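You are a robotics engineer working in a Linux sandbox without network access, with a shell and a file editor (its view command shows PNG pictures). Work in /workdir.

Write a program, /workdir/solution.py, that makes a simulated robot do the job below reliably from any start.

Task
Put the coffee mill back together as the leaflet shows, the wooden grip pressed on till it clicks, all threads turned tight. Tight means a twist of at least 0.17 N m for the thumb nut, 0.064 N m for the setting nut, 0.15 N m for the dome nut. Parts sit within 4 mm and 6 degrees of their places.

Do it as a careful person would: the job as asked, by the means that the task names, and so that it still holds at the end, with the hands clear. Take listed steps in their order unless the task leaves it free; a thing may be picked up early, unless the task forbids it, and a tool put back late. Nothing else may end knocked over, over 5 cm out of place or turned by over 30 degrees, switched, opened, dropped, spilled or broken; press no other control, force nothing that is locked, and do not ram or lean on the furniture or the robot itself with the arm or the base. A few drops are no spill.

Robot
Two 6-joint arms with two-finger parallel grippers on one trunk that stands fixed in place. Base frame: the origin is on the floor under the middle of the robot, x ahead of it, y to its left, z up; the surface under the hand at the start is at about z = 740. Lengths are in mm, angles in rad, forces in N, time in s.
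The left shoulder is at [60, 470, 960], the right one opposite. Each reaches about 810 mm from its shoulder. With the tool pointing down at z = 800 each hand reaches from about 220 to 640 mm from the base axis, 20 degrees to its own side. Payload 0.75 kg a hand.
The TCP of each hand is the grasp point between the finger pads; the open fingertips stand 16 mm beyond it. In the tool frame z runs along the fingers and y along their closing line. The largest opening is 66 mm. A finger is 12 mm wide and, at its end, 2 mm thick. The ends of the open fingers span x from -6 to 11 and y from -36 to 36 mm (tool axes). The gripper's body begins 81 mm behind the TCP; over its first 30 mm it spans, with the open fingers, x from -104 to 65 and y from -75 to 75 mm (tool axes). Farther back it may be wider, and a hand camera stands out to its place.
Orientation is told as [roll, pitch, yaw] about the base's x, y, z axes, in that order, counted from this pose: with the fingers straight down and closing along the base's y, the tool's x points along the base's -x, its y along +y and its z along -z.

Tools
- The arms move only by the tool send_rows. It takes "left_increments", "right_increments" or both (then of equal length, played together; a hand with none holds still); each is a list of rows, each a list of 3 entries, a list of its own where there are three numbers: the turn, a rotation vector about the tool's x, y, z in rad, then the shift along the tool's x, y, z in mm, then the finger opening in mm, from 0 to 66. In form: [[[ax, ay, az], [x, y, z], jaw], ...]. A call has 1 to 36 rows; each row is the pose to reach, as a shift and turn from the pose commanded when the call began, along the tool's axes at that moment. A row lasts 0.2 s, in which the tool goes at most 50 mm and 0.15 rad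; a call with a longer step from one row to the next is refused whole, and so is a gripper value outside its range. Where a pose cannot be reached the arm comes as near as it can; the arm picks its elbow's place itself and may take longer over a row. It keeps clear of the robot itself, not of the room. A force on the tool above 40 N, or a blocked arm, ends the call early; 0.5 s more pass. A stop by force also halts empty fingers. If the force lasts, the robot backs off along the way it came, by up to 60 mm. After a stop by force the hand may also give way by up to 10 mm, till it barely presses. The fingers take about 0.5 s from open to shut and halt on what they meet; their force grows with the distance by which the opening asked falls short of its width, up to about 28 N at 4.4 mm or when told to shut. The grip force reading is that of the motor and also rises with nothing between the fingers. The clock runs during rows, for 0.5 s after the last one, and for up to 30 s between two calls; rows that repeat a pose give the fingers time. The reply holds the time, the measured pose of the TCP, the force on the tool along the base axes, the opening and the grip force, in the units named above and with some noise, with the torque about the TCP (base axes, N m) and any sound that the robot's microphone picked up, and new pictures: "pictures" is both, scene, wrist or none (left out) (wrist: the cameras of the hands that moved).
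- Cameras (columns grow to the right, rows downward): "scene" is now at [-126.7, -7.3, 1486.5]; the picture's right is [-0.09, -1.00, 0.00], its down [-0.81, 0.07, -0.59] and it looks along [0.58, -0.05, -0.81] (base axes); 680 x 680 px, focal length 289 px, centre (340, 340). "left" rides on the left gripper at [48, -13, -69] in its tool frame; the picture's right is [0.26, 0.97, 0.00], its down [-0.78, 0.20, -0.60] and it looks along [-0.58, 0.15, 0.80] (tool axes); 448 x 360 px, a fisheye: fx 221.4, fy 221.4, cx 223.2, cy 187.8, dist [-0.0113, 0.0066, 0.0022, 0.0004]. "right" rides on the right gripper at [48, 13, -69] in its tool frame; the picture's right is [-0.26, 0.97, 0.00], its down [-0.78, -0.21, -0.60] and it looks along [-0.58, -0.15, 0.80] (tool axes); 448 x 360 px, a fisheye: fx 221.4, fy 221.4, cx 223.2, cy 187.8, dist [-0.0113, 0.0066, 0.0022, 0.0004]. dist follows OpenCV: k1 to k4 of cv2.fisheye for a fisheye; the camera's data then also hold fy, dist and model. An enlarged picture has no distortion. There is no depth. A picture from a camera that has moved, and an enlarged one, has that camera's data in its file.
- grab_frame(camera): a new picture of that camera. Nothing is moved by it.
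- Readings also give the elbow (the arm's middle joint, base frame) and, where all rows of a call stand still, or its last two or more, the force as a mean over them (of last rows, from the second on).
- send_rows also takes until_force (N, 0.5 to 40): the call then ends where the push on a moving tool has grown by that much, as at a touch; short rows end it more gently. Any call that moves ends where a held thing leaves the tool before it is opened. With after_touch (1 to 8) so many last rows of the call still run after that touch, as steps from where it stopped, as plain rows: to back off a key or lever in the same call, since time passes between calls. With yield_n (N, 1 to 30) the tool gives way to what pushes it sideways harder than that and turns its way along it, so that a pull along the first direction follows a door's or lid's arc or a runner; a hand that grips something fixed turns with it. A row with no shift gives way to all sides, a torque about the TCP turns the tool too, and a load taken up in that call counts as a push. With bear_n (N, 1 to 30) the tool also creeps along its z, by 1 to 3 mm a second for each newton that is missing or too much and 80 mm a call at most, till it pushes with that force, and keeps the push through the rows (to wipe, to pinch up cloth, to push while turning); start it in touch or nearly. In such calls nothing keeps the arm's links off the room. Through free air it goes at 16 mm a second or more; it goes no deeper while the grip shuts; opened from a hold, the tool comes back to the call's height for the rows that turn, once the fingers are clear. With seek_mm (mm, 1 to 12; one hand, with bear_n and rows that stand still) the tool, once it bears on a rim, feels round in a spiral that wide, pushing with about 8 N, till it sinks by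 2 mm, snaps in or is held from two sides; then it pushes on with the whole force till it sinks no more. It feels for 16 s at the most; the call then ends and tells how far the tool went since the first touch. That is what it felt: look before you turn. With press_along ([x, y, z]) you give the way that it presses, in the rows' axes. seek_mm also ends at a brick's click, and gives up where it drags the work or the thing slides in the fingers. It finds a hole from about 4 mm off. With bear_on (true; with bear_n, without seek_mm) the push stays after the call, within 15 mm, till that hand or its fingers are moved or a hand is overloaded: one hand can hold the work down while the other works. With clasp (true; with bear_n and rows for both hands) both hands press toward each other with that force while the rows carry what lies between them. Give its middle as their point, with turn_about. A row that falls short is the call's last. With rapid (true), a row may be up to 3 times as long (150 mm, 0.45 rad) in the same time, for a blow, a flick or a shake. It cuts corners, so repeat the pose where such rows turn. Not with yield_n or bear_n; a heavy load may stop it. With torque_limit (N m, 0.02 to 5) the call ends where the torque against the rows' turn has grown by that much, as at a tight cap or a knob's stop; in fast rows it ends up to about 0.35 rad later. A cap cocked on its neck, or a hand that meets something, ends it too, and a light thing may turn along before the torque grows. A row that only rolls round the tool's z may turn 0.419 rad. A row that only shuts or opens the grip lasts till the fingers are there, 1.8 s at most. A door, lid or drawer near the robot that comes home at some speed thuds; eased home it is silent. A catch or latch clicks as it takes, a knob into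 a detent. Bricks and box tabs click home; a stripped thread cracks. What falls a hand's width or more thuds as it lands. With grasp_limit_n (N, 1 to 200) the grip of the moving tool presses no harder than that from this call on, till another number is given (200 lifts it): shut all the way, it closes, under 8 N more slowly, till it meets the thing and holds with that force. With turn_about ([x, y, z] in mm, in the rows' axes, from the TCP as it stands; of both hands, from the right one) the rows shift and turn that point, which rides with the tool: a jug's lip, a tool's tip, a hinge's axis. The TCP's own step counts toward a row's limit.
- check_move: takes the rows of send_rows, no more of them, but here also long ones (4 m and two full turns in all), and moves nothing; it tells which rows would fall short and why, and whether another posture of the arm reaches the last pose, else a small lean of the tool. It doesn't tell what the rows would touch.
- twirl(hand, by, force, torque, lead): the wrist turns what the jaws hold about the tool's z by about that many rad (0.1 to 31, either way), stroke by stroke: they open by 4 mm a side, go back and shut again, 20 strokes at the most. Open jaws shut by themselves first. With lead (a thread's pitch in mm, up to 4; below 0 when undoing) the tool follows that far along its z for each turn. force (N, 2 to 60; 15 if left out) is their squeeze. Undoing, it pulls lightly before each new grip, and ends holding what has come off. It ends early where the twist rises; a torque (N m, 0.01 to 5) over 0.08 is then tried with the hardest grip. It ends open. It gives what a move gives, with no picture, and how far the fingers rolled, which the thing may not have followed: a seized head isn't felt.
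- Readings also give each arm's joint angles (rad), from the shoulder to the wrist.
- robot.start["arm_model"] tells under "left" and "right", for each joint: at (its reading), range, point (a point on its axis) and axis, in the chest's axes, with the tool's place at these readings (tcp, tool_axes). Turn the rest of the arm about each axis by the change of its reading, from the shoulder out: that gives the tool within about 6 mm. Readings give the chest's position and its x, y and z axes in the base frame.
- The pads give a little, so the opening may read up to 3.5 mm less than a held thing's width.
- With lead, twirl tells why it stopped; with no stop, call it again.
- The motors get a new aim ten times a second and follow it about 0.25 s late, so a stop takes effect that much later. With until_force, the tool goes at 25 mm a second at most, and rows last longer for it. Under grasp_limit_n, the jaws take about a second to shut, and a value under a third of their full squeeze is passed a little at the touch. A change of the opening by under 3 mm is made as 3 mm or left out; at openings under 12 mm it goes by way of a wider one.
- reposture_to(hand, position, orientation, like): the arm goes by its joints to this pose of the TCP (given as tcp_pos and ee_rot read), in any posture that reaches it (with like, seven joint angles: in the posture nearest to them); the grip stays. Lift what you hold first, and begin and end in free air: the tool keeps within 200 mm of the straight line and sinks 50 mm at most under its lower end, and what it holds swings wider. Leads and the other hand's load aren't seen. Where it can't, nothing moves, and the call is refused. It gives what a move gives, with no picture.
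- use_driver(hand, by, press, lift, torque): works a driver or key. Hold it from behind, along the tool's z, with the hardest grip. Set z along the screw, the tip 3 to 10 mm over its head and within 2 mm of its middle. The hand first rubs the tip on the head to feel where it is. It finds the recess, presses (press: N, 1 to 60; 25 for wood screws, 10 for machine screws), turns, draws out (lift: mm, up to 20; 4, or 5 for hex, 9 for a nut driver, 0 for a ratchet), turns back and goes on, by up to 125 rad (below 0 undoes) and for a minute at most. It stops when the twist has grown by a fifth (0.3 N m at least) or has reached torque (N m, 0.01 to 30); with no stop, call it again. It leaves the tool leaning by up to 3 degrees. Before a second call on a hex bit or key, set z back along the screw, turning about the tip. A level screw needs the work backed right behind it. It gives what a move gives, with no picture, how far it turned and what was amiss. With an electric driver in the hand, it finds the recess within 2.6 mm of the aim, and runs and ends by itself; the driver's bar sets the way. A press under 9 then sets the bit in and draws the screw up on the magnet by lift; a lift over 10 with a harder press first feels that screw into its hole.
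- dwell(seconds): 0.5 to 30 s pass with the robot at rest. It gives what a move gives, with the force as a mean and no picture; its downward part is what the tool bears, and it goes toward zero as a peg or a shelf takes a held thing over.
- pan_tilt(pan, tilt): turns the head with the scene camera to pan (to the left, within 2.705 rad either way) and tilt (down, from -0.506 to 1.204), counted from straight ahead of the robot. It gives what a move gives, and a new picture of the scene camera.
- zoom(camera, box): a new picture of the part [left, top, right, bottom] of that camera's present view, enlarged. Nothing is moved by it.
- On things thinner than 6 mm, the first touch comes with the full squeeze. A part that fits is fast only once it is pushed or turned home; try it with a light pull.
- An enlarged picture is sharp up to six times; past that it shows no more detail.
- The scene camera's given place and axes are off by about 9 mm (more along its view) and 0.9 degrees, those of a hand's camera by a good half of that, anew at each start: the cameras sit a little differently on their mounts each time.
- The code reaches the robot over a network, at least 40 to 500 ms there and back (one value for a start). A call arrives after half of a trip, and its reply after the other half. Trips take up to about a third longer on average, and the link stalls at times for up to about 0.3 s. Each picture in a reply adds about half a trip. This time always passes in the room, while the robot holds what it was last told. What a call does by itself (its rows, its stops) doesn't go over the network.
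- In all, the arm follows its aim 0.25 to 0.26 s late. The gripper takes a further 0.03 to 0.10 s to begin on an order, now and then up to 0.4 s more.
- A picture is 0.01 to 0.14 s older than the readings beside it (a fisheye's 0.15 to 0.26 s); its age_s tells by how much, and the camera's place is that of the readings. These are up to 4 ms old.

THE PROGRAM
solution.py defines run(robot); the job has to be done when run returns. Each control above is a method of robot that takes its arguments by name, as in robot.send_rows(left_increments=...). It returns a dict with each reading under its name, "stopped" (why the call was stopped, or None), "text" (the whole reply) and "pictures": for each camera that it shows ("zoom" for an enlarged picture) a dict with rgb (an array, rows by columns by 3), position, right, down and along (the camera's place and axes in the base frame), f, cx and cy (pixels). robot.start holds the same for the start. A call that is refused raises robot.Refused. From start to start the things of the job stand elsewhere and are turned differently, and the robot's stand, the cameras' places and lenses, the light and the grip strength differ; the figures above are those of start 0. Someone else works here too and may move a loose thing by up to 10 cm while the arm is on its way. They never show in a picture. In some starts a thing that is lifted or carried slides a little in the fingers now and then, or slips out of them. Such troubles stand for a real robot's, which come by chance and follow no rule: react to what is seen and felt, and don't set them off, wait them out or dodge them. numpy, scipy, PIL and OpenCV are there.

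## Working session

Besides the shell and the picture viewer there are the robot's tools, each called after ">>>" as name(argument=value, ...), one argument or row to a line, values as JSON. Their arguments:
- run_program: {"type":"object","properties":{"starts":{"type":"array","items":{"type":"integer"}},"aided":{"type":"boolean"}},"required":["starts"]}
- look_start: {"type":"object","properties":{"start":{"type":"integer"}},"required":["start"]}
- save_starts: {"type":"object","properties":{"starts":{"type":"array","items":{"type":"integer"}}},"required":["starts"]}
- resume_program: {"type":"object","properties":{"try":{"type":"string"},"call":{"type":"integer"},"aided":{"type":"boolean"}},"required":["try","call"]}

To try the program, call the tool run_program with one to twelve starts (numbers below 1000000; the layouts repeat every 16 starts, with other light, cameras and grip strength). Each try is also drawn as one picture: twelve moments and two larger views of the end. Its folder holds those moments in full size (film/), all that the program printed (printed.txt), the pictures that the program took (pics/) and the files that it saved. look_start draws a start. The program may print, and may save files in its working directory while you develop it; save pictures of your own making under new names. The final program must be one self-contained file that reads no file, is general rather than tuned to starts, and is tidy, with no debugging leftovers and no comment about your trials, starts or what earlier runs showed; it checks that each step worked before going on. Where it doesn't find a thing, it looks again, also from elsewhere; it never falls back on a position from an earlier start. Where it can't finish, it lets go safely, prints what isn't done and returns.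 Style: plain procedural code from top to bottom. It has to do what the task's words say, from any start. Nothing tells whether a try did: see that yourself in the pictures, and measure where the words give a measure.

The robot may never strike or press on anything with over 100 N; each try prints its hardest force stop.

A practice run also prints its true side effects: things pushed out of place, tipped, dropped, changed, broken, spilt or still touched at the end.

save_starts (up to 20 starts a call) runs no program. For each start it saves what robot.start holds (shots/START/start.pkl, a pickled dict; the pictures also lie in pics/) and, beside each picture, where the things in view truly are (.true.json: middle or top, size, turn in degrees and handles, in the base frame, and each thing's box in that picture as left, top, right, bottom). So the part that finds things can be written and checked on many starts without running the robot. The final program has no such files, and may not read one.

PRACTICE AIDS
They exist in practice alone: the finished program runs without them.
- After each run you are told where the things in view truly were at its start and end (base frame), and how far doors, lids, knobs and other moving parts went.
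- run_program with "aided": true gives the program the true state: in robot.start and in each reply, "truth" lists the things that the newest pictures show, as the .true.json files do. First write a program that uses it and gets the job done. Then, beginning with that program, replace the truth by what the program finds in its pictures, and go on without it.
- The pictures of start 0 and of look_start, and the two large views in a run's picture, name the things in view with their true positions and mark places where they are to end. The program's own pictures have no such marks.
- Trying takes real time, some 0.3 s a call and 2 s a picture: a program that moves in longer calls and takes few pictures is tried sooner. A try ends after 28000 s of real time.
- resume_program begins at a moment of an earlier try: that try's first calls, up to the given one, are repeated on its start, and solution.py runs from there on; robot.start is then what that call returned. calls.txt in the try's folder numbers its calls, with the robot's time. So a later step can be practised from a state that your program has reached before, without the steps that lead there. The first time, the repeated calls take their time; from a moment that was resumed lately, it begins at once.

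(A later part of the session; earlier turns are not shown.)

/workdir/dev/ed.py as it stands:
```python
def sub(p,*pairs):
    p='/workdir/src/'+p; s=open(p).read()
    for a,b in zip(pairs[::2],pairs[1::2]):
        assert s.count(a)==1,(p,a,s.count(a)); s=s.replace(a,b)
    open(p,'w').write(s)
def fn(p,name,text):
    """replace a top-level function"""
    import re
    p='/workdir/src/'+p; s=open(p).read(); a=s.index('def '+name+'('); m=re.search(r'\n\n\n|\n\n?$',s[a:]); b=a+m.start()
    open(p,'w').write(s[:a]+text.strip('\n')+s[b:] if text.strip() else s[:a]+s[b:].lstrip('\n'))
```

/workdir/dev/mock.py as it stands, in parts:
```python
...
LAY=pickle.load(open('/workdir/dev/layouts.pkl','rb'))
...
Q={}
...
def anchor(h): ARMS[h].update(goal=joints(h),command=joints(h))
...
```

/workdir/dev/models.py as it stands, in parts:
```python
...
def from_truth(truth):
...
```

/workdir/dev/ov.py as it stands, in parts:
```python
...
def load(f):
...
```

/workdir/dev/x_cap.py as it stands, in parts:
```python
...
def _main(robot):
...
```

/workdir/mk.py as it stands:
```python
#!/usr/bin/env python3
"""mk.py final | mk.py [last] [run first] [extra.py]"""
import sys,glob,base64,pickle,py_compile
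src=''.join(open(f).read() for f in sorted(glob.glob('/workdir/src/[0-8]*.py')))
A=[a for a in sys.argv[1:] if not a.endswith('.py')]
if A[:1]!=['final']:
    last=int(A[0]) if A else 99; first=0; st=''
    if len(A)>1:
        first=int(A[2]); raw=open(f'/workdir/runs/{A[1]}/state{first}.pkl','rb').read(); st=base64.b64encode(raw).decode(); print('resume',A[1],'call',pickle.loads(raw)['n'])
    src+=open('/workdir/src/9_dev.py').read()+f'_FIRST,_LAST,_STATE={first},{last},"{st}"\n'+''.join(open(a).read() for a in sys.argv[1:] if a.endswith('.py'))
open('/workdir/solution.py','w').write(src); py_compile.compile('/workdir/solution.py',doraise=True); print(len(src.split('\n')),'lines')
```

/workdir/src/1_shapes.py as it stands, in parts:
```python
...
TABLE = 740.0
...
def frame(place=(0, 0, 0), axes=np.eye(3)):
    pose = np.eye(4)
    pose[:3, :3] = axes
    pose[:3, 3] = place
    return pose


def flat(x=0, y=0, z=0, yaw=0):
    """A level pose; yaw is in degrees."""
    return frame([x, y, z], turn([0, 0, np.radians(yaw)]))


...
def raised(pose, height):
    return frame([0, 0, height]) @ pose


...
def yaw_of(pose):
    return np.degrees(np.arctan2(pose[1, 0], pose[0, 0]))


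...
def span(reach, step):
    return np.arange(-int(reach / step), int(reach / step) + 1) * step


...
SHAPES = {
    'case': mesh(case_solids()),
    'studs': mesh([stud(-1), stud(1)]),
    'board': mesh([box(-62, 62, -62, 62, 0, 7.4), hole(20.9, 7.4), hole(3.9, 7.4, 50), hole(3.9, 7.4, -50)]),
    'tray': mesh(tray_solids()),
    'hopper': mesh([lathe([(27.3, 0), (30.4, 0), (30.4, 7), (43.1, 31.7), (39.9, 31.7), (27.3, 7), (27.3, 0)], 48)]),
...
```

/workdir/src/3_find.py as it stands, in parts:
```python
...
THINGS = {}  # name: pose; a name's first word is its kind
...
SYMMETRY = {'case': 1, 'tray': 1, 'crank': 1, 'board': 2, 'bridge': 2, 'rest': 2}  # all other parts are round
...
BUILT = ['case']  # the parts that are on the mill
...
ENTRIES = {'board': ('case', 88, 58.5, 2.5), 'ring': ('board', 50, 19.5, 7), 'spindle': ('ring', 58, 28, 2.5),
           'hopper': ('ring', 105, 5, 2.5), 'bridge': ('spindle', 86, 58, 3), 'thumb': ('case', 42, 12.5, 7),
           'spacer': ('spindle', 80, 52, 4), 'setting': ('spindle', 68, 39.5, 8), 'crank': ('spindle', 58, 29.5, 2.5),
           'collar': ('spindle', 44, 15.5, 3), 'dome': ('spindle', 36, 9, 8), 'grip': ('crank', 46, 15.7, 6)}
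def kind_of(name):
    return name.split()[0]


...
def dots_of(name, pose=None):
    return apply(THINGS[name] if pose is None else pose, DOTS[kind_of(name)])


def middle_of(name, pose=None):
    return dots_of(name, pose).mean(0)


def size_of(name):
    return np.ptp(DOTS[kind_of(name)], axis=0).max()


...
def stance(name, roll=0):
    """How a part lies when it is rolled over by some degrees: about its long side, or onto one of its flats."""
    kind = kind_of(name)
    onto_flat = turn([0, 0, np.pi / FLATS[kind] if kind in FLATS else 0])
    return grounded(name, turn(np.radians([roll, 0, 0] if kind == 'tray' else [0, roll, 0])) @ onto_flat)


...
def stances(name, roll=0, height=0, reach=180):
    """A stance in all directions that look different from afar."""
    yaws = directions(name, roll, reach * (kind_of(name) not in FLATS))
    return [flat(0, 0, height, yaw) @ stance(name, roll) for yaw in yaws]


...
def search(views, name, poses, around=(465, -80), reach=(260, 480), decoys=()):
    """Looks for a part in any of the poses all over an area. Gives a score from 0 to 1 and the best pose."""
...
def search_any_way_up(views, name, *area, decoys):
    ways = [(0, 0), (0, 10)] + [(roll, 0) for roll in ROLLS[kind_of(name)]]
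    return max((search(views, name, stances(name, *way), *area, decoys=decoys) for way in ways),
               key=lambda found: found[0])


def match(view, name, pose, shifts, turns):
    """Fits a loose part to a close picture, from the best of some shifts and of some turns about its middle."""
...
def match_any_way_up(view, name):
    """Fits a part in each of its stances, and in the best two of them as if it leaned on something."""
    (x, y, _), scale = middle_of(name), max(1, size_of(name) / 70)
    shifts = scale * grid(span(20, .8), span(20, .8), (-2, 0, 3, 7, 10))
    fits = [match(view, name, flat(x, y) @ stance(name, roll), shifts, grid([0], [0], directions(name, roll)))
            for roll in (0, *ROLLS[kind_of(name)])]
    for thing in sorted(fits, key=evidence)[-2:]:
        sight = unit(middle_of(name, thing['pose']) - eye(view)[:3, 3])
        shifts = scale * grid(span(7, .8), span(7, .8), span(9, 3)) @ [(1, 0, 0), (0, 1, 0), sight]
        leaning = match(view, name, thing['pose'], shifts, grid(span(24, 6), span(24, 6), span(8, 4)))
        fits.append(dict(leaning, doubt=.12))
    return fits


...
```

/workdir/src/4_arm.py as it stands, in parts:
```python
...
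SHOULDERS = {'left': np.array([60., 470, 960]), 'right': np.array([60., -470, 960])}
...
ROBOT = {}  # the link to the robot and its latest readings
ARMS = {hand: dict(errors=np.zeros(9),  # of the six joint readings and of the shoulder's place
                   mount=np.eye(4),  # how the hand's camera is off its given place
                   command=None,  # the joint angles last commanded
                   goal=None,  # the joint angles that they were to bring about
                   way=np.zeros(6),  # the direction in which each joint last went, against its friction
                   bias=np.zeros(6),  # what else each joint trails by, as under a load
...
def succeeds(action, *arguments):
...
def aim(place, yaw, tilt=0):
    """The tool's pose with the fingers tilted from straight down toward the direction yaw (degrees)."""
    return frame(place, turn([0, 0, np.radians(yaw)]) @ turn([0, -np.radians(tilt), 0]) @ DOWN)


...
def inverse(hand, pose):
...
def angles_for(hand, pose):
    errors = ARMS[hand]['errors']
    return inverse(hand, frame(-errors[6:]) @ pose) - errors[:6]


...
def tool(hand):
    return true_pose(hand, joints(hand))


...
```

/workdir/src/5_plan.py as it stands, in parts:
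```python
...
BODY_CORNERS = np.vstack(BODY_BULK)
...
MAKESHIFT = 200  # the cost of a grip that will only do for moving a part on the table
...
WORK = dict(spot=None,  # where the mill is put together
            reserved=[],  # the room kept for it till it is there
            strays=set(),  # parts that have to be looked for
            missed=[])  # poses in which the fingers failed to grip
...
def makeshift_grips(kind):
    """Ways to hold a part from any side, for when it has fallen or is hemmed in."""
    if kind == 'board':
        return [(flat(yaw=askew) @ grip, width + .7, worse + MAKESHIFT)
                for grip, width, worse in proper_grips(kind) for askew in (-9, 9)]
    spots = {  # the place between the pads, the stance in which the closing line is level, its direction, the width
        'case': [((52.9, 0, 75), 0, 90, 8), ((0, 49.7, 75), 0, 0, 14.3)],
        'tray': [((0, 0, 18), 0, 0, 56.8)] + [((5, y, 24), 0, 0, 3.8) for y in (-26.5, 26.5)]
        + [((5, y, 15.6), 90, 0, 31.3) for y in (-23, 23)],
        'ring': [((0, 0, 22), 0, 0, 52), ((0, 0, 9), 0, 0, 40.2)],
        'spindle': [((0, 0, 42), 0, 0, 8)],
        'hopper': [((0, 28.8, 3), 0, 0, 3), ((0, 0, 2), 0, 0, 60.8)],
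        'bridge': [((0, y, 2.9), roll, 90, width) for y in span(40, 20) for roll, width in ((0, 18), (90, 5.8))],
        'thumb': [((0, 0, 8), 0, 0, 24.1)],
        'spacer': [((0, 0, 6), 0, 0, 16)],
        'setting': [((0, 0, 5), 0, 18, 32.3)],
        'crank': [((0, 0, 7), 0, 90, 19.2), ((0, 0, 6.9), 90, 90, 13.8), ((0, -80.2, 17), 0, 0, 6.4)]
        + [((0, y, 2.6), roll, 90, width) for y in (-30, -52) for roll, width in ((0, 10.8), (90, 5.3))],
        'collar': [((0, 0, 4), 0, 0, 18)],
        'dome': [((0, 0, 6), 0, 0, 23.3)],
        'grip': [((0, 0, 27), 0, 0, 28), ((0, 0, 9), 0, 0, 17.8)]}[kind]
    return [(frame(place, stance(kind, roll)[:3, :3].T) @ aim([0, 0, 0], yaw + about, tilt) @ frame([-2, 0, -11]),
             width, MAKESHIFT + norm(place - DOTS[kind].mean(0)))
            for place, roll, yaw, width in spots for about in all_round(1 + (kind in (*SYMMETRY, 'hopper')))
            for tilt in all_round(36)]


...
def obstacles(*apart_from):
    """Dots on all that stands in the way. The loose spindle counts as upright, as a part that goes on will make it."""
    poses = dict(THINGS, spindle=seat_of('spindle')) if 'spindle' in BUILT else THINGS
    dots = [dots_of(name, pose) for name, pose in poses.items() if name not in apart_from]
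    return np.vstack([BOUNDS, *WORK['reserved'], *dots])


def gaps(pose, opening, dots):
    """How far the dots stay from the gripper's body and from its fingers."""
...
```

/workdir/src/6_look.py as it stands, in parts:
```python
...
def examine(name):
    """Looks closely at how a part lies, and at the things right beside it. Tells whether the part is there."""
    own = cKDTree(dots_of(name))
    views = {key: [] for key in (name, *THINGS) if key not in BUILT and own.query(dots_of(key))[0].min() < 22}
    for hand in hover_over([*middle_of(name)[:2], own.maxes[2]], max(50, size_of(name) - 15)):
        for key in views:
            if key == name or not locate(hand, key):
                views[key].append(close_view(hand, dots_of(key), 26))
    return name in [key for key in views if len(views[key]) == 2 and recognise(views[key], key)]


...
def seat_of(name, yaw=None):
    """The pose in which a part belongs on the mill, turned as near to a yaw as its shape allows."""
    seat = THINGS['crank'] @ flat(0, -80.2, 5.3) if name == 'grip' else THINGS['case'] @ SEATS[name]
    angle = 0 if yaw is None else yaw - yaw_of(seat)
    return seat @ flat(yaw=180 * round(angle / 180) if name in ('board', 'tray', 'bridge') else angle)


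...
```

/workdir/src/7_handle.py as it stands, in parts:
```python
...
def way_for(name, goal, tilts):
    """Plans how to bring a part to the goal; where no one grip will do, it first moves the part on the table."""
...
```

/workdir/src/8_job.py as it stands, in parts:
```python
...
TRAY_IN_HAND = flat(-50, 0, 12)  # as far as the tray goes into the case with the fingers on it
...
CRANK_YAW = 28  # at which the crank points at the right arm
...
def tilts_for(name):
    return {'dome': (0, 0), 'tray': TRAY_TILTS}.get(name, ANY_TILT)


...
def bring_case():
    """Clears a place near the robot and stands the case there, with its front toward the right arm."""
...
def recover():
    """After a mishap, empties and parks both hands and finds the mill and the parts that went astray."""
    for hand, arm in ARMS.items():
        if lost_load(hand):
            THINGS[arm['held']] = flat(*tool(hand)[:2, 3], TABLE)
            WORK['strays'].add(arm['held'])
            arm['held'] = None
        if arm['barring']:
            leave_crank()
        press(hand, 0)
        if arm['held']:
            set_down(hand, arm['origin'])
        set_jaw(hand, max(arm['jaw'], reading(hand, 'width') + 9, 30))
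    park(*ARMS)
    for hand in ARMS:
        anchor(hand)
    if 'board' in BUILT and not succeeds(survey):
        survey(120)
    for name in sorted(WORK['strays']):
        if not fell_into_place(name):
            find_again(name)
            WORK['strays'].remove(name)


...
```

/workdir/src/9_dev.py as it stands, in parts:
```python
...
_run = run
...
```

```bash
cd /workdir; cat dev/mock2.py; cat dev/slips.py | head -30; grep -h "locate.*False" runs/05[3-8]*/log.txt | cut -c1-150 | head -30
```

```text
"""Recovery planning test: mock2.py seed kinds..."""
import sys; A=sys.argv[1:]; sys.argv[1:]=[]
src=open('/workdir/dev/mock.py').read(); exec(src[:src.index('for s in [int(a)')])
def settle(name):
    P=THINGS[name]; k=kind_of(name); d=-P[2,:3]
    sh=SHAPES[k]; V=sh['corners']; a,b,c=V[sh['faces'].T]; vol=np.einsum('ij,ij->i',a,np.cross(b,c)); com=(vol[:,None]*(a+b+c)/4).sum(0)/vol.sum()
    for i in range(600):
        v=(V-com)[((V-com)@d).argmax()]; d=unit(d-.005*unit(v-d*(v@d)))
    R=(0,*ROLLS[k]); r=min(R,key=lambda r: abs(d[2]+stance(name,r)[2,2]) if k not in ('crank','tray') else norm(d+stance(name,r)[2,:3]))
    Q=max((flat(*middle_of(name)[:2],0,y)@stance(name,r) for y in all_round(72)),key=lambda Q: np.trace(Q[:3,:3].T@P[:3,:3]) if k in SYMMETRY else Q[:3,2]@P[:3,2])
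    THINGS[name]=Q; print(f'[{tilt_of(P):.0f}->{r}]',end='',flush=True); return True
examine=settle
for s in [int(a) for a in A if a.isdigit()]:
  rng=np.random.default_rng(s)
  for name in [a for a in A if not a.isdigit()] or list(SEATS)[2:]:
    if name=='thumb 2': continue
    for roll in ROLLS[name]:
        t=time.process_time(); THINGS.clear(); THINGS.update(from_truth(LAY[s%16])); 
        for i,n in enumerate(n for n in SEATS if n not in THINGS): THINGS[n]=flat(330+50*i,-430,TABLE)
        THINGS['rest'] = THINGS['board'] @ flat(z=-10); THINGS['rest 2'] = THINGS['bridge'] @ flat(-27, 0, -10)
        WORK['spot']=THINGS['case']=flat(262,0,TABLE,94); BUILT[:]=list(SEATS)[:list(SEATS).index(name)]
        for n in BUILT: THINGS[n]=seat_of(n,CRANK_YAW if n=='crank' else None)
        for h in ARMS: Q[h]=inverse(h,aim([340,390*np.sign(SHOULDERS[h][1]),1020],0)); anchor(h); ARMS[h].update(held=None,jaw=66)
        tr=cKDTree(obstacles(name))
        while True:
            P=flat(*middle_of(name)[:2]+rng.uniform(-60,60,2),0,rng.uniform(0,360))@stance(name,roll)
            if tr.query(dots_of(name,P))[0].min()>4 and dots_of(name,P)[:,0].max()<728: break
        THINGS[name]=P; print(f'{name}{roll} {P[0,3]:.0f},{P[1,3]:.0f}:',end='')
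        goal=THINGS['case']@TRAY_IN_HAND if name=='tray' else raised(seat_of(name),ENTRIES[name][3])
        try: way_for(name,goal,tilts_for(name)); print(' OK',end='')
        except Mishap as e: print(' MISHAP',e,end='')
        print(f' cpu {time.process_time()-t:.0f}',flush=True)
"""slips.py RUNGLOB: slip-outs"""
from lib import *
import re
np.set_printoptions(precision=0,suppress=True)
for run in sorted(glob.glob('/workdir/runs/'+sys.argv[1])):
    C=pickle.load(open(run+'/calls.pkl','rb')); D={n:r for n,c,r in C}; L=open(run+'/log.txt').read()
    takes=[(int(m[1]),m[2],m[3]) for m in re.finditer(r'\[(\d+) \d+s\] take (\w+) (\w+)',L)]
    for m in re.finditer(r'\[(\d+) \d+s\] MISHAP (?:stopped in row (\d+).*left the tool|the .* left the fingers)',L):
        n=int(m[1]); i=max(i for i,t in enumerate(takes) if t[0]<=n); k,h,name=takes[i]
        after=next((t for j,c,r in C if j>n and r.get('truth') for t in sorted(r['truth'],key=lambda t:t['centre'][2]) if NAMES.get(t['name'])==name),None)
        print(run[-11:],f'take#{i}/{len(takes)}',name,'calls',n-k,'row',m[2],f"dt{D[n]['t']-D[k]['t']:.1f}",'from',np.array(D[k][h+'_tcp_pos']),'by',np.subtract(D[n][h+'_tcp_pos'],D[k][h+'_tcp_pos']),'->',after and (after['centre'],after['tilt']))
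[424 772s] locate left False 0.00/179 moved [  7.2 -12.    2. ] thumb [522.3 191.3 742. ] y19 ERR[-43.7  52.3   2.4] dy-3.4 t0.0/0
[159 321s] locate left False 0.21/418 moved [  5.  -13.    2.9] tray [483.1  85.5 742.9] y14 ERR[-16.4  76.4   2.6] dy-11.4 t0.0/0
[94 159s] locate left False 0.00/197 moved [ -1.8 -10.2   2. ] thumb [550.7 240.3 742. ] y18 ERR[44.7 69.3  2.4] dy9.5 t0.0/0
[116 208s] locate left False 0.00/0 moved [2.4 0.6 0. ] rest [647.3 138.2 739.7] y15.8 t0.0
[120 216s] locate left False 0.00/0 moved [ 0.  -0.6  0. ] rest [644.9 137.  739.7] y15.8 t0.0
[1813 2118s] locate left False 0.01/223 moved [ 0.9 -6.2  1.9] setting [609.3 235.6 742.4] y19 ERR[57.3  8.6  2.4] dy4.4 t0.0/0
[252 492s] locate right False 0.10/308 moved [11.4 11.1 -2.4] ring [ 593.1 -200.5  737.6] y-0 ERR[-12.9 -50.5  -2. ] dy0.0 t0.0/0
[415 613s] locate left False 0.07/185 moved [ -0.9 -11.5   1.3] thumb [455.4 166.8 741.3] y20 ERR[ 61.4 -54.2   1.7] dy10.9 t0.0/0
[125 241s] locate left False 0.00/0 moved [ -9.6 -12.   -2. ] rest [663.5 148.5 737.4] y-20.8 t0.0
[129 250s] locate left False 0.00/0 moved [ 4.8 10.8 -2. ] rest [677.9 171.3 737.4] y-17.8 t0.0
[665 980s] locate left False 0.03/198 moved [11.1 11.8 -0.1] thumb 2 [523.6 253.9 739.9] y19 ERR[-29.4 -17.1   0.4] dy15.0 t0.0/0
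```

```bash
cd /workdir && cat > dev/mock3.py <<'EOF'
"""Shove planning test: mock3.py seeds... kinds... [r=100]"""
import sys; A=sys.argv[1:]; sys.argv[1:]=[]
src=open('/workdir/dev/mock.py').read(); exec(src[:src.index('for s in [int(a)')])
import io,contextlib
def examine(name): return True
R=([float(a[2:]) for a in A if a.startswith('r=')]+[100])[0]; V='v' in A
res={}
for s in range(*[int(a) for a in A if a.isdigit()]):
  for name in [a for a in A if a in SEATS] or list(SEATS):
        rng=np.random.default_rng([s,list(SEATS).index(name)])
        t=time.process_time(); THINGS.clear(); THINGS.update(from_truth(LAY[s%16])); WORK.update(reserved=[],strays=set(),missed=[])
        for i,n in enumerate(n for n in SEATS if n not in THINGS): THINGS[n]=flat(330+50*i,-430,TABLE)
        THINGS['rest'] = THINGS['board'] @ flat(z=-10); THINGS['rest 2'] = THINGS['bridge'] @ flat(-27, 0, -10)
        BUILT[:]=['case']
        for h in ARMS: Q[h]=inverse(h,aim([340,390*np.sign(SHOULDERS[h][1]),1020],0)); anchor(h); ARMS[h].update(held=None,jaw=66)
        if name!='case':
            with contextlib.redirect_stdout(io.StringIO()): bring_case()
            BUILT[:]=list(SEATS)[:list(SEATS).index(name)]
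            for n in BUILT: THINGS[n]=seat_of(n,CRANK_YAW if n=='crank' else None)
        tr=cKDTree(obstacles(name,*(['rest'] if name=='board' else ['rest 2'] if name in('bridge','crank') else [])))
        for k in range(300):
            a=rng.uniform(0,7); r=rng.uniform(.3,1)*R; P=frame([r*np.cos(a),r*np.sin(a),0])@THINGS[name]@flat(yaw=rng.uniform(-20,20))
            if tr.query(dots_of(name,P))[0].min()>4 and (name in('board',) or dots_of(name,P)[:,0].max()<728): break
        else: continue
        THINGS[name]=P; out=io.StringIO()
        goal=THINGS['case']@TRAY_IN_HAND if name=='tray' else None if name=='case' else raised(seat_of(name),ENTRIES[kind_of(name)][3])
        try:
            with contextlib.redirect_stdout(out): bring_case() if name=='case' else way_for(name,goal,tilts_for(name))
            ok=1
        except Mishap as e: ok=0; out.write(f' MISHAP {e}')
        res.setdefault(name,[]).append(ok)
        if V or not ok: print(s,f'{name} {P[0,3]:.0f},{P[1,3]:.0f},{yaw_of(P):.0f}:',out.getvalue()[-200:],f'cpu {time.process_time()-t:.0f}',flush=True)
print({k:f'{sum(v)}/{len(v)}' for k,v in res.items()})
EOF
(timeout 550 python3 dev/mock3.py 0 48 board r=50 > /tmp/m1.txt 2>&1 &) ; timeout 550 python3 dev/mock3.py 0 48 case > /tmp/m2.txt 2>&1; sleep 5; cat /tmp/m1.txt /tmp/m2.txt
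```

```text
20 board 746,139,1:  MISHAP no hand can move the board cpu 2
33 board 735,145,13:  MISHAP no hand can move the board cpu 5
{'case': '48/48'}
```

```bash
cd /workdir && sleep 100; cat /tmp/m1.txt; (timeout 570 python3 dev/mock3.py 0 32 board > /tmp/m1b.txt 2>&1 &) ; timeout 470 python3 dev/mock3.py 0 10 tray ring spindle hopper thumb spacer setting collar dome grip > /tmp/m2.txt 2>&1;  cat /tmp/m1b.txt /tmp/m2.txt
```

```text
20 board 746,139,1:  MISHAP no hand can move the board cpu 2
33 board 735,145,13:  MISHAP no hand can move the board cpu 5
43 board 705,107,-28:  MISHAP no hand can move the board cpu 5
{'board': '45/48'}
0 board 740,150,-6:  MISHAP no hand can move the board cpu 4
4 board 756,169,-18:  MISHAP no hand can move the board cpu 2
5 board 715,65,2:  MISHAP no hand can move the board cpu 2
7 board 703,107,18:  MISHAP no hand can move the board cpu 2
19 board 666,20,-14:  MISHAP no hand can move the board cpu 2
20 board 788,143,1:  MISHAP no hand can move the board cpu 2
23 board 713,76,11:  MISHAP no hand can move the board cpu 2
30 board 739,155,-32:  MISHAP no hand can move the board cpu 1
{'board': '24/32'}
{'tray': '10/10', 'ring': '10/10', 'spindle': '10/10', 'hopper': '10/10', 'thumb': '10/10', 'spacer': '10/10', 'setting': '10/10', 'collar': '10/10', 'dome': '10/10', 'grip': '10/10'}
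```

```bash
cd /workdir && cat > /tmp/t.py <<'EOF'
import sys; exec(open('/workdir/dev/lib.py').read())
import base64
S=pickle.loads(pickle.load(open(sorted(glob.glob('/workdir/runs/058_start52/v0125*exa0_board*'))[0],'rb'))['before'])
THINGS.update(S['THINGS']); BUILT[:]=S['BUILT']; WORK.update(S['WORK']); ROBOT['now']=S['now']
for h in ARMS: ARMS[h].update(S['ARMS'][h])
THINGS['board']=flat(709.1,101.3,751,11)
print(ARMS['left']['errors'])
dots=obstacles('board'); own=dots_of('board')
for askew in (0,-9,-18,-27):
  for tilt in (50,56,60,63,66):
    height = 1.5 + 5 * np.cos(np.radians(tilt)) + 8.5 * abs(np.sin(np.radians(tilt)))
    g=THINGS['board']@flat(yaw=askew)@aim([0,41.2,height],0,tilt)@frame([-3,0,-11])
    a=angles_for('left',g); a2=angles_for('left',raised(g,60))
    print(askew,tilt,a,a2[2].round(2),'head',round((BODY_CORNERS @ g[2, :3]).min() + g[2, 3] - TABLE,1),np.round(gaps(g,56,dots),1),np.round(gaps(g,56,own),1))
print(SHAPES['rest']['corners'].min(0),SHAPES['rest']['corners'].max(0),SHAPES['board']['corners'].min(0),SHAPES['board']['corners'].max(0))
EOF
python3 /tmp/t.py
```

```text
[-0.02  0.   -0.    0.08 -0.01 -0.09 -4.55 -3.63 -0.22]
0 50 [-0.61  1.67  0.    0.68  0.96 -1.02] 0.14 head 23.6 [10.   5.9] [25.   1.2]
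0 56 [-0.63  1.56  0.27  0.92  0.83 -1.29] 0.37 head 13.4 [3.  5.7] [25.  -0.2]
0 60 [-0.64  1.55  0.35  1.07  0.8  -1.43] 0.45 head 6.7 [-1.6  6.1] [24.3 -1.3]
0 63 [-0.64  1.55  0.38  1.18  0.79 -1.53] 0.49 head 1.6 [-5.9  6. ] [22.5 -1.8]
0 66 [-0.65  1.55  0.41  1.28  0.79 -1.63] 0.52 head -3.4 [-9.2  6.2] [20.9 -2.8]
-9 50 [-0.57  1.49  0.37  0.71  0.69 -1.01] 0.42 head 23.6 [10.1  5.8] [24.1  1.1]
-9 56 [-0.59  1.45  0.5   0.99  0.6  -1.3 ] 0.56 head 13.4 [3.  5.9] [19.4 -0.4]
-9 60 [-0.59  1.45  0.56  1.19  0.58 -1.49] 0.63 head 6.7 [-1.7  5.9] [16.5 -0.9]
-9 63 [-0.6   1.45  0.59  1.34  0.59 -1.63] 0.67 head 1.6 [-5.7  6. ] [14.6 -1.9]
-9 66 [-0.61  1.45  0.61  1.47  0.6  -1.76] 0.7 head -3.4 [-9.6  6.3] [12.8 -2.9]
-18 50 [-0.53  1.43  0.48  0.62  0.52 -0.83] 0.52 head 23.6 [14.5  6.5] [18.6  0.9]
-18 56 [-0.54  1.4   0.6   1.    0.42 -1.21] 0.65 head 13.4 [6.7 6.1] [13.4 -0.2]
-18 60 [-0.55  1.4   0.66  1.29  0.39 -1.5 ] 0.72 head 6.7 [1.  5.9] [10.3 -1. ]
-18 63 [-0.55  1.4   0.69  1.51  0.4  -1.72] 0.76 head 1.6 [-3.5  6.2] [ 8.2 -1.9]
-18 66 [-0.55  1.41  0.72  1.71  0.43 -1.91] 0.79 head -3.4 [-8.2  6.3] [ 6.2 -2.9]
-27 50 [-0.49  1.42  0.5   0.38  0.4  -0.49] 0.54 head 23.6 [18.  6.] [14.6 -1. ]
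-27 56 [-0.49  1.39  0.63  0.82  0.25 -0.93] 0.68 head 13.4 [9.7 6.2] [ 9.1 -1. ]
-27 60 [-0.49  1.38  0.69  1.35  0.21 -1.46] 0.75 head 6.7 [3.7 6.2] [ 5.8 -1.1]
-27 63 [-0.5   1.38  0.73  1.76  0.22 -1.87] 0.79 head 1.6 [-1.1  6.4] [ 3.5 -2. ]
-27 66 [-0.5   1.39  0.75  2.07  0.27 -2.18] 0.83 head -3.4 [-6.   6.5] [ 1.4 -3. ]
[-42.4 -29.    0. ] [42.4 29.   9.5] [-62.   -62.    -0.02] [62.   62.    7.42]
```

```bash
cd /workdir && cat > /tmp/e.py <<'EOF'
exec(open('/workdir/dev/ed.py').read())
sub('5_plan.py',"""        return [(flat(yaw=askew) @ grip, width + .7, worse + MAKESHIFT)
                for grip, width, worse in proper_grips(kind) for askew in (-9, 9)]""",
"""        return [(flat(yaw=askew) @ grip, width + abs(askew) / 7.5, worse + MAKESHIFT + 5 * abs(askew))
                for grip, width, worse in proper_grips(kind) for askew in (-9, 9, -18, 18)]""")
sub('6_look.py',"""    views = {key: [] for key in (name, *THINGS) if key not in BUILT and own.query(dots_of(key))[0].min() < 22}
""","""    beside = [key for key in THINGS if key not in BUILT and own.query(dots_of(key))[0].min() < 22]
    views = {key: [] for key in (name, *beside)}
""")
EOF
python3 /tmp/e.py; (timeout 570 python3 dev/mock3.py 0 32 board > /tmp/m1b.txt 2>&1 &) ; ./mk.py 3
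```

```text
2282 lines
```

>>> run_program(
  starts=[52,23],
  aided=true,
)

```text
start 52: the program ran to its end; ended at 380 s after 224 calls; force stops 0; side effects: none; picture: runs/059_start52/film.png
truly, at the start (base frame, mm): mill case middle [645.0, -56.0, 812.0], turned -79.0 degrees; grounds tray middle [451.0, 58.0, 757.0], turned -60.0 degrees; top board middle [705.0, 136.0, 754.0], turned -94.0 degrees; burr ring middle [482.0, -67.0, 752.0], turned -74.0 degrees; burr spindle middle [568.0, -271.0, 797.0], turned -84.0 degrees; red hopper middle [657.0, -211.0, 756.0], turned -65.0 degrees; iron bridge middle [448.0, -215.0, 753.0], turned -123.0 degrees; white spacer middle [502.0, 156.0, 746.0], turned -85.0 degrees; mill crank middle [402.0, -185.0, 761.0], turned -123.0 degrees; brass collar middle [465.0, -308.0, 744.0], turned -78.0 degrees; thumb nut middle [545.0, 232.0, 746.0], turned -67.0 degrees; thumb nut middle [446.0, 259.0, 746.0], turned -91.0 degrees; setting nut middle [595.0, 153.0, 745.0], turned -96.0 degrees; dome nut middle [627.0, -378.0, 749.0], turned -73.0 degrees; wooden grip middle [695.0, -347.0, 759.0], turned -81.0 degrees; bridge rest middle [425.0, -201.0, 745.0], turned -123.0 degrees
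truly, at the end (base frame, mm): mill case middle [263.0, 9.0, 812.0], turned 4.0 degrees; grounds tray middle [267.0, -39.0, 767.0], turned 4.0 degrees; top board middle [263.0, 8.0, 829.0], turned -176.0 degrees; burr ring middle [482.0, -67.0, 752.0], turned -74.0 degrees; burr spindle middle [568.0, -271.0, 797.0], turned -84.0 degrees; red hopper middle [657.0, -211.0, 756.0], turned -65.0 degrees; iron bridge middle [448.0, -215.0, 753.0], turned -123.0 degrees; white spacer middle [502.0, 156.0, 746.0], turned -85.0 degrees; mill crank middle [402.0, -185.0, 761.0], turned -123.0 degrees; brass collar middle [465.0, -308.0, 744.0], turned -78.0 degrees; thumb nut middle [545.0, 232.0, 746.0], turned -67.0 degrees; thumb nut middle [446.0, 259.0, 746.0], turned -91.0 degrees; setting nut middle [595.0, 153.0, 745.0], turned -96.0 degrees; dome nut middle [627.0, -378.0, 749.0], turned -73.0 degrees; wooden grip middle [695.0, -347.0, 759.0], turned -81.0 degrees; bridge rest middle [425.0, -201.0, 745.0], turned -123.0 degrees
The mill is together.
calls 224 cpu 15 MB 286

start 23: the program ran to its end; ended at 379 s after 239 calls; force stops 0; side effects: none; picture: runs/059_start23/film.png
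truly, at the start (base frame, mm): mill case middle [647.0, -65.0, 812.0], turned -94.0 degrees; grounds tray middle [426.0, -20.0, 757.0], turned -82.0 degrees; top board middle [679.0, 136.0, 754.0], turned -60.0 degrees; burr ring middle [541.0, -180.0, 752.0], turned -93.0 degrees; burr spindle middle [586.0, -254.0, 797.0], turned -100.0 degrees; red hopper middle [672.0, -222.0, 756.0], turned -74.0 degrees; iron bridge middle [459.0, -195.0, 753.0], turned -81.0 degrees; white spacer middle [536.0, 55.0, 746.0], turned -104.0 degrees; mill crank middle [406.0, -202.0, 761.0], turned -81.0 degrees; brass collar middle [546.0, -251.0, 744.0], turned -87.0 degrees; thumb nut middle [565.0, 256.0, 746.0], turned -85.0 degrees; thumb nut middle [328.0, 146.0, 746.0], turned -54.0 degrees; setting nut middle [557.0, 146.0, 745.0], turned -108.0 degrees; dome nut middle [551.0, -338.0, 749.0], turned -80.0 degrees; wooden grip middle [704.0, -336.0, 759.0], turned -85.0 degrees; bridge rest middle [433.0, -199.0, 745.0], turned -81.0 degrees
truly, at the end (base frame, mm): mill case middle [264.0, 2.0, 812.0], turned 1.0 degrees; grounds tray middle [266.0, -47.0, 767.0], turned 1.0 degrees; top board middle [263.0, 3.0, 829.0], turned -179.0 degrees; burr ring middle [541.0, -180.0, 752.0], turned -93.0 degrees; burr spindle middle [586.0, -254.0, 797.0], turned -100.0 degrees; red hopper middle [672.0, -222.0, 756.0], turned -74.0 degrees; iron bridge middle [459.0, -195.0, 753.0], turned -81.0 degrees; white spacer middle [536.0, 55.0, 746.0], turned -104.0 degrees; mill crank middle [406.0, -202.0, 761.0], turned -81.0 degrees; brass collar middle [546.0, -251.0, 744.0], turned -87.0 degrees; thumb nut middle [565.0, 256.0, 746.0], turned -85.0 degrees; thumb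 nut middle [328.0, 146.0, 746.0], turned -54.0 degrees; setting nut middle [557.0, 146.0, 745.0], turned -108.0 degrees; dome nut middle [551.0, -338.0, 749.0], turned -80.0 degrees; wooden grip middle [704.0, -336.0, 759.0], turned -85.0 degrees; bridge rest middle [433.0, -199.0, 745.0], turned -81.0 degrees
The mill is together.
calls 239 cpu 16 MB 286
```

```bash
cd /workdir && cat /tmp/m1b.txt; cat > dev/mid.py <<'EOF'
"""mid.py RUN vpattern step last: build a solution that resumes at the picture of a v-file, recovering first"""
import sys,glob,pickle,os,subprocess
run,pat,step,last=sys.argv[1:5]
f=sorted(glob.glob(f'/workdir/runs/{run}/v{pat}*'))[0]; raw=pickle.load(open(f,'rb'))['before']
os.makedirs('/workdir/runs/tmp',exist_ok=True); open(f'/workdir/runs/tmp/state{step}.pkl','wb').write(raw)
open('/tmp/x_rec.py','w').write('def _main(robot):\n    ROBOT.update(link=robot, now=robot.start); any(succeeds(recover) for _ in range(3)); _run(robot)\n')
subprocess.run(['/workdir/mk.py',last,'tmp',step,'/tmp/x_rec.py']); print(f, pickle.loads(raw)['WORK']['strays'])
EOF
ls runs/058_start23/v01[01]* runs/058_start52/v011*; python3 dev/mid.py 058_start23 0107 1 2
```

```text
0 board 740,150,-6:  MISHAP no hand can move the board cpu 4
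4 board 756,169,-18:  MISHAP no hand can move the board cpu 2
5 board 715,65,2:  MISHAP no hand can move the board cpu 2
19 board 666,20,-14:  MISHAP no hand can move the board cpu 2
20 board 788,143,1:  MISHAP no hand can move the board cpu 1
23 board 713,76,11:  MISHAP no hand can move the board cpu 2
30 board 739,155,-32:  MISHAP no hand can move the board cpu 1
{'board': '25/32'}
runs/058_start23/v0107_sea0_case.pkl
runs/058_start23/v0107_sea1_case.pkl
runs/058_start23/v0107_sea2_case.pkl
runs/058_start23/v0113_sea0_case.pkl
runs/058_start23/v0113_sea1_case.pkl
runs/058_start23/v0118_sea0_case.pkl
runs/058_start23/v0118_sea1_case.pkl
runs/058_start52/v0119_sea0_board.pkl
runs/058_start52/v0119_sea1_board.pkl
runs/058_start52/v0119_sea2_board.pkl
resume tmp call 107
2284 lines
/workdir/runs/058_start23/v0107_sea0_case.pkl {'case'}
```

>>> resume_program(
  try="058_start23",
  call=107,
  aided=true,
)

```text
start 23: the program ran to its end; ended at 436 s after 173 calls; force stops 0; side effects: none; picture: runs/060_start23/film.png
truly, at the start (base frame, mm): mill case middle [647.0, -65.0, 812.0], turned -94.0 degrees; grounds tray middle [426.0, -20.0, 757.0], turned -82.0 degrees; top board middle [679.0, 136.0, 754.0], turned -60.0 degrees; burr ring middle [541.0, -180.0, 752.0], turned -93.0 degrees; burr spindle middle [586.0, -254.0, 797.0], turned -100.0 degrees; red hopper middle [672.0, -222.0, 756.0], turned -74.0 degrees; iron bridge middle [459.0, -195.0, 753.0], turned -81.0 degrees; white spacer middle [536.0, 55.0, 746.0], turned -104.0 degrees; mill crank middle [406.0, -202.0, 761.0], turned -81.0 degrees; brass collar middle [546.0, -251.0, 744.0], turned -87.0 degrees; thumb nut middle [565.0, 256.0, 746.0], turned -85.0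 degrees; thumb nut middle [328.0, 146.0, 746.0], turned -54.0 degrees; setting nut middle [557.0, 146.0, 745.0], turned -108.0 degrees; dome nut middle [551.0, -338.0, 749.0], turned -80.0 degrees; wooden grip middle [704.0, -336.0, 759.0], turned -85.0 degrees; bridge rest middle [433.0, -199.0, 745.0], turned -81.0 degrees
truly, at the end (base frame, mm): mill case middle [259.0, -2.0, 812.0], turned -178.0 degrees; grounds tray middle [474.0, -42.0, 757.0], turned -90.0 degrees; top board middle [258.0, -1.0, 829.0], turned -178.0 degrees; burr ring middle [540.0, -180.0, 752.0], turned -93.0 degrees; burr spindle middle [586.0, -254.0, 797.0], turned -100.0 degrees; red hopper middle [672.0, -222.0, 756.0], turned -74.0 degrees; iron bridge middle [459.0, -195.0, 753.0], turned -81.0 degrees; white spacer middle [536.0, 55.0, 746.0], turned -104.0 degrees; mill crank middle [406.0, -202.0, 761.0], turned -81.0 degrees; brass collar middle [546.0, -251.0, 744.0], turned -87.0 degrees; thumb nut middle [565.0, 256.0, 746.0], turned -85.0 degrees; thumb nut middle [328.0, 146.0, 746.0], turned -54.0 degrees; setting nut middle [557.0, 146.0, 745.0], turned -108.0 degrees; dome nut middle [551.0, -338.0, 749.0], turned -80.0 degrees; wooden grip middle [704.0, -336.0, 759.0], turned -85.0 degrees; bridge rest middle [433.0, -199.0, 745.0], turned -81.0 degrees
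Setback: stopped in row 14 (left hand): the held thing left the tool; the commanded pose is now the measured one.
The mill is together.
calls 280 cpu 20 MB 232
```

```bash
cd /workdir && grep -v "^     " runs/060_start23/log.txt | cut -c1-200
```

```text
[116 182s] SEARCH 3 2 0.76 case [318.6 -21.6 740. ] y-25 ERR[4.6 1.4 0.1] dy0.4 t0.0/0
[120 199s] EXAMINE True case [320.  -21.8 742.3] y155 ERR[6.  1.2 2.4] dy-179.8 t0.0/0 | 0:187+232 0:233+178 0:183+226 0:223+178
[120 176s] ======== step 1 case cpu 9
[122 210s] locate right True 0.68/360 moved [-1.2  0.3 -0.4] case [318.7 -21.6 741.9] y155 ERR[4.7 1.4 1.9] dy-179.6 t0.0/0
[130 219s] glide True -1.2 at0 [-0.5  0.4 -0.2] end [-0.5  0.4 -0.2  2. ]
[131 220s] take right case [366.9 -41.9 828.1] az66/t-0 miss [ 0.4  0.6  0.8  0.1  0.1 -0.1] w 7.8
[147 244s] glide False 1 
[147 244s] let_go [266.1 -52.4 828.6] az2/t0 w 7.8
[151 249s] locate right True 0.61/370 moved [ 0.7 -0.2  2.8] case [262.8   1.1 742.8] y92 ERR[3.8 3.1 2.9] dy-179.8 t0.0/0
[151 249s] ======== step 2 top board cpu 10
[151 249s] put_aside board
[154 264s] locate left True 0.94/122 moved [ 0.3 -1.5  2.8] board [682.6 136.6 752.6] y31 ERR[3.6 0.6 2.3] dy0.6 t0.0/0
[163 274s] glide True -1.2 at0 [ 1.6 -0.3  1.1] end [ 1.6 -0.3  1.1  2.1]
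[166 276s] take left board [643.6 122.  770. ] az120/t-35 miss [-0.  -0.2  1.1 -0.1  0.   0.2] w 40.0
[168 279s] load 0.91/134 [ 0.1  1.2 -1.5  0.3  0.3 -0.1] board [680.1 136.2 787.1] y31 ERR[4.2 1.2 2.8] dy0.5 t0.2/0
[178 297s] glide False 1 
[178 297s] let_go [449.1 239.6 759.2] az-0/t-34 w 40.0
[182 303s] locate left True 0.95/107 moved [-0.2 -1.9  1.6] board [441.9 197.4 741.6] y-90 ERR[3.9 1.4 1.3] dy0.9 t0.0/0
[184 309s] mill [ 2.   0.7 -4.2  0.6 -0.4  0. ] cas 0.73/450
[184 309s]    . case [264.8   1.8 738.7] y92 ERR[ 5.3  3.  -1.3] dy-179.7 t0.8/0
[185 309s] mill [-0.  -0.  -0.2  0.2  0.2  0.1] cas 0.67/912
[185 309s]    . case [264.8   1.8 738.5] y92 ERR[ 5.4  2.7 -1.5] dy-179.6 t0.9/0
[187 314s] locate left True 0.88/141 moved [ 1.6  1.  -0.8] board [443.5 198.5 740.8] y-90 ERR[5.5 2.5 0.5] dy0.8 t0.0/0
[194 322s] glide True -1.2 at0 [-2.9  2.5 -0.4] end [-2.9  2.5 -0.4  2.4]
[198 326s] take left board [402.3 196.8 757.4] az-90/t0 miss [ 0.2  0.   0.8  0.1 -0.2  0.2] w 40.0
[200 332s] NEWS send_rows ['heard: thud', 'stopped in row 14 (left hand): the held thing left the tool; the commanded pose is now the measured one']
[201 333s] MISHAP stopped in row 14 (left hand): the held thing left the tool; the commanded pose is now the measured one
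[211 345s] SEARCH 3 2 0.89 board [448.9 145.9 740. ] y-90 ERR[ 2.9  1.9 -0.3] dy0.2 t0.0/0
[215 358s] EXAMINE True board [449.9 145.6 740.6] y90 ERR[3.9 1.6 0.3] dy0.4 t0.0/0 | 0:195+199 0:195+199 0:175+164 0:175+162
[215 358s] ======== step 2 top board cpu 19
[217 366s] mill [-0.8  2.1  0.   0.   0.   0. ] cas 0.71/457
[217 366s]    . case [264.    3.9 738.5] y92 ERR[ 4.7  4.8 -1.5] dy-179.6 t0.9/0
[218 366s] mill [ 0.9 -2.3 -0.  -0.1 -0.   0.1] cas 0.65/887
[218 366s]    . case [264.9   1.5 738.5] y92 ERR[ 5.6  2.5 -1.5] dy-179.5 t0.9/0
[220 371s] locate left True 0.93/145 moved [1.7 0.6 0.1] board [451.6 146.2 740.7] y90 ERR[5.6 2.2 0.4] dy0.4 t0.0/0
[228 380s] glide True -1.2 at0 [-1.1  0.8  0.8] end [-1.1  0.8  0.8  2. ]
[230 382s] take left board [411.5 142.6 758.4] az-90/t0 miss [-1.3  1.  -0.2 -0.2 -0.1 -0. ] w 40.0
[233 390s] load 0.92/127 [ 0.1  1.  -0.1  0.   0.4 -0.1] board [265.6   0.5 910.1] y92 ERR[ 5.6  1.5 -1.2] dy0.4 t0.5/1
[249 406s] glide True 4 at0 [-0.5  1.   0.5] end [ 0.1 -0.8 -4.7  1.3]
[276 429s] glide True 56.0 at0 [ -0.    0.3 -31.5] end [  0.2   0.1 -57.6   2.8]
[276 429s] let_go [222.6  -3.1 842. ] az-88/t0 w 40.0
[280 436s] mill [-0.6  0.2 -0.  -0.3  0.2 -0. ] cas 0.73/97 boa 0.86/269
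[280 436s]    . case [264.3   1.7 738.5] y92 ERR[ 5.2  3.1 -1.5] dy-179.6 t0.5/0
[280 436s]    . board [263.3   2.1 823.5] y92 ERR[ 5.3  3.  -1.8] dy0.0 t0.8/0
```

```bash
cd /workdir && cat > /tmp/e.py <<'EOF'
exec(open('/workdir/dev/ed.py').read())
sub('3_find.py',"""    kind = kind_of(name)
    if kind in SYMMETRY:
        return span(min(reach, 180 / SYMMETRY[kind]), 4)
""","""    kind = kind_of(name)
    if kind in SYMMETRY:  # from above the case's front looks like its back, but a fall never turns it that far
        return span(min(reach, 88 if kind == 'case' else 180 / SYMMETRY[kind]), 4)
""",
"""    return max((search(views, name, stances(name, *way), *area, decoys=decoys) for way in ways),
               key=lambda found: found[0])
""","""    as_last = flat(yaw=yaw_of(THINGS[name]))
    return max((search(views, name, as_last @ stances(name, *way), *area, decoys=decoys) for way in ways),
               key=lambda found: found[0])
""",
"""    (x, y, _), scale = middle_of(name), max(1, size_of(name) / 70)
""","""    spot, scale = flat(*middle_of(name)[:2], 0, yaw_of(THINGS[name])), max(1, size_of(name) / 70)
""","match(view, name, flat(x, y) @ stance(name, roll), shifts,","match(view, name, spot @ stance(name, roll), shifts,")
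sub('8_job.py',"""            THINGS[arm['held']] = flat(*tool(hand)[:2, 3], TABLE)
""","""            last = tool(hand) @ inv(arm['grip'])
            THINGS[arm['held']] = flat(*last[:2, 3], TABLE, yaw_of(last))
""")
EOF
python3 /tmp/e.py; grep -n "def yaw_of" -A3 src/1_shapes.py; cd dev; python3 slips.py '0[4-6]*' 2>&1 | cut -c1-200
```

```text
56:def yaw_of(pose):
57-    return np.degrees(np.arctan2(pose[1, 0], pose[0, 0]))
58-
59-
Traceback (most recent call last):
  File "/workdir/dev/slips.py", line 6, in <module>
    C=pickle.load(open(run+'/calls.pkl','rb')); D={n:r for n,c,r in C}; L=open(run+'/log.txt').read()
                  ~~~~^^^^^^^^^^^^^^^^^^^^^^^
FileNotFoundError: [Errno 2] No such file or directory: '/workdir/runs/040_start9/calls.pkl'
```

```bash
cd /workdir/dev; for r in 048 050 053 057 058; do python3 slips.py "$r*" 2>&1 | cut -c1-200; done
```

```text
048_start22 take#0/5 case calls 6 row None dt22.8 from [ 646. -102.  833.] by [-341.   93.   12.] -> ([308.0, 33.0, 812.0], 0)
048_start24 take#12/13 crank calls 3 row 8 dt6.1 from [ 447. -187.  764.] by [  1.   2. 182.] -> ([491.0, -203.0, 754.0], 4)
048_start27 take#1/18 case calls 4 row 6 dt9.1 from [568. -65. 841.] by [-43.  25.  70.] -> ([567.0, -41.0, 812.0], 0)
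048_start27 take#2/18 case calls 5 row 10 dt11.0 from [516. -34. 839.] by [-94.  13.  60.] -> ([466.0, -21.0, 812.0], 0)
048_start30 take#3/16 tray calls 2 row 6 dt3.6 from [465.  34. 770.] by [ 0. -1. 35.] -> ([496.0, 37.0, 757.0], 0)
050_start22 take#1/11 board calls 2 row 8 dt3.5 from [688. 199. 771.] by [-0.  2. 41.] -> ([692.0, 162.0, 754.0], 0)
050_start22 take#9/11 thumb calls 2 row 9 dt3.5 from [553. 249. 760.] by [ 2. -1. 45.] -> ([396.0, 98.0, 746.0], 0)
050_start30 take#7/8 bridge calls 3 row 9 dt6.9 from [ 499. -140.  764.] by [-65.  53.  93.] -> ([484.0, -108.0, 752.0], 172)
050_start33 take#1/19 case calls 7 row 4 dt18.3 from [578. -55. 828.] by [-313.    1.   18.] -> ([258.0, 1.0, 812.0], 0)
050_start34 take#11/13 thumb calls 3 row 7 dt5.7 from [425.  67. 760.] by [  3.  -3. 163.] -> ([388.0, 54.0, 746.0], 180)
050_start37 take#2/9 board calls 2 row 9 dt4.2 from [672. 152. 771.] by [-0.  1. 38.] -> ([672.0, 118.0, 754.0], 0)
050_start37 take#8/9 bridge calls 3 row 8 dt7.0 from [ 491. -120.  762.] by [-76.  58. 117.] -> ([458.0, -80.0, 759.0], 16)
053_start22 take#1/18 board calls 5 row 4 dt13.9 from [689. 197. 769.] by [-395. -180.  159.] -> ([244.0, 4.0, 888.0], 1)
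053_start22 take#12/18 crank calls 3 row 6 dt5.9 from [ 360. -157.  767.] by [-1. 43. 61.] -> ([360.0, -165.0, 759.0], 13)
053_start30 take#3/16 ring calls 2 row 9 dt4.0 from [ 572. -186.  776.] by [-0.  0. 39.] -> ([571.0, -187.0, 752.0], 0)
057_start43 take#9/17 thumb calls 445 row 3 dt496.5 from [511. 240. 758.] by [-307. -268.  132.] -> ([217.0, -16.0, 877.0], 0)
057_start50 take#9/20 thumb calls 2 row 9 dt3.0 from [322. 170. 761.] by [-0. -2. 40.] -> ([426.0, 77.0, 746.0], 0)
057_start52 take#2/16 tray calls 5 row 7 dt10.0 from [429.  51. 771.] by [-122.  145.   23.] -> ([322.0, 214.0, 757.0], 0)
057_start60 take#13/54 bridge calls 2 row 9 dt3.6 from [440. -39. 760.] by [-2.  0. 39.] -> ([440.0, -38.0, 743.0], 0)
057_start60 take#22/54 bridge calls 7 row 1 dt13.8 from [440. -40. 761.] by [-4. -2.  7.] -> ([438.0, -41.0, 743.0], 0)
057_start60 take#28/54 bridge calls 5 row 5 dt8.0 from [460. -19. 760.] by [-2. -4. 26.] -> ([458.0, -19.0, 743.0], 0)
057_start60 take#53/54 bridge calls 5 row 5 dt11.4 from [440. -37. 761.] by [-4. -6. 22.] -> ([439.0, -39.0, 743.0], 0)
058_start16 take#1/17 board calls 3 row 5 dt6.1 from [679. 191. 773.] by [-3. -3. 97.] -> ([666.0, 175.0, 754.0], 0)
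058_start20 take#2/18 tray calls 2 row 8 dt3.2 from [429.  50. 772.] by [-0. -0. 41.] -> ([446.0, 58.0, 757.0], 0)
058_start21 take#7/19 bridge calls 3 row 9 dt6.0 from [ 493. -119.  764.] by [-92.  65. 117.] -> ([427.0, -56.0, 743.0], 0)
058_start23 take#1/2 case calls 5 row 28 dt15.5 from [ 638. -121.  829.] by [-290.  105.  117.] -> ([314.0, -23.0, 812.0], 0)
058_start52 take#1/2 board calls 3 row 6 dt6.0 from [705. 197. 770.] by [  4.  -1. 144.] -> ([710.0, 97.0, 754.0], 0)
```

```bash
cd /workdir && python3 dev/mid.py 058_start23 0107 1 1
```

```text
resume tmp call 107
2286 lines
/workdir/runs/058_start23/v0107_sea0_case.pkl {'case'}
```

>>> resume_program(
  try="058_start23",
  call=107,
  aided=true,
)

```text
start 23: the program ran to its end; ended at 250 s after 44 calls; force stops 0; side effects: none; picture: runs/061_start23/film.png
truly, at the start (base frame, mm): mill case middle [647.0, -65.0, 812.0], turned -94.0 degrees; grounds tray middle [426.0, -20.0, 757.0], turned -82.0 degrees; top board middle [679.0, 136.0, 754.0], turned -60.0 degrees; burr ring middle [541.0, -180.0, 752.0], turned -93.0 degrees; burr spindle middle [586.0, -254.0, 797.0], turned -100.0 degrees; red hopper middle [672.0, -222.0, 756.0], turned -74.0 degrees; iron bridge middle [459.0, -195.0, 753.0], turned -81.0 degrees; white spacer middle [536.0, 55.0, 746.0], turned -104.0 degrees; mill crank middle [406.0, -202.0, 761.0], turned -81.0 degrees; brass collar middle [546.0, -251.0, 744.0], turned -87.0 degrees; thumb nut middle [565.0, 256.0, 746.0], turned -85.0 degrees; thumb nut middle [328.0, 146.0, 746.0], turned -54.0 degrees; setting nut middle [557.0, 146.0, 745.0], turned -108.0 degrees; dome nut middle [551.0, -338.0, 749.0], turned -80.0 degrees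; wooden grip middle [704.0, -336.0, 759.0], turned -85.0 degrees; bridge rest middle [433.0, -199.0, 745.0], turned -81.0 degrees
truly, at the end (base frame, mm): mill case middle [260.0, 0.0, 812.0], turned 2.0 degrees; grounds tray middle [474.0, -42.0, 757.0], turned -90.0 degrees; top board middle [679.0, 136.0, 754.0], turned -60.0 degrees; burr ring middle [540.0, -180.0, 752.0], turned -93.0 degrees; red hopper middle [672.0, -222.0, 756.0], turned -74.0 degrees; iron bridge middle [459.0, -195.0, 753.0], turned -81.0 degrees; white spacer middle [536.0, 55.0, 746.0], turned -104.0 degrees; mill crank middle [406.0, -202.0, 761.0], turned -81.0 degrees; brass collar middle [546.0, -251.0, 744.0], turned -87.0 degrees; thumb nut middle [565.0, 256.0, 746.0], turned -85.0 degrees; thumb nut middle [328.0, 146.0, 746.0], turned -54.0 degrees; setting nut middle [557.0, 146.0, 745.0], turned -108.0 degrees; wooden grip middle [704.0, -336.0, 759.0], turned -85.0 degrees; bridge rest middle [433.0, -199.0, 745.0], turned -81.0 degrees; blue xylophone bar middle [445.0, 440.0, 745.0], turned -92.0 degrees; red xylophone bar middle [501.0, 440.0, 745.0], turned -87.0 degrees
The mill is together.
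calls 151 cpu 8 MB 211
```

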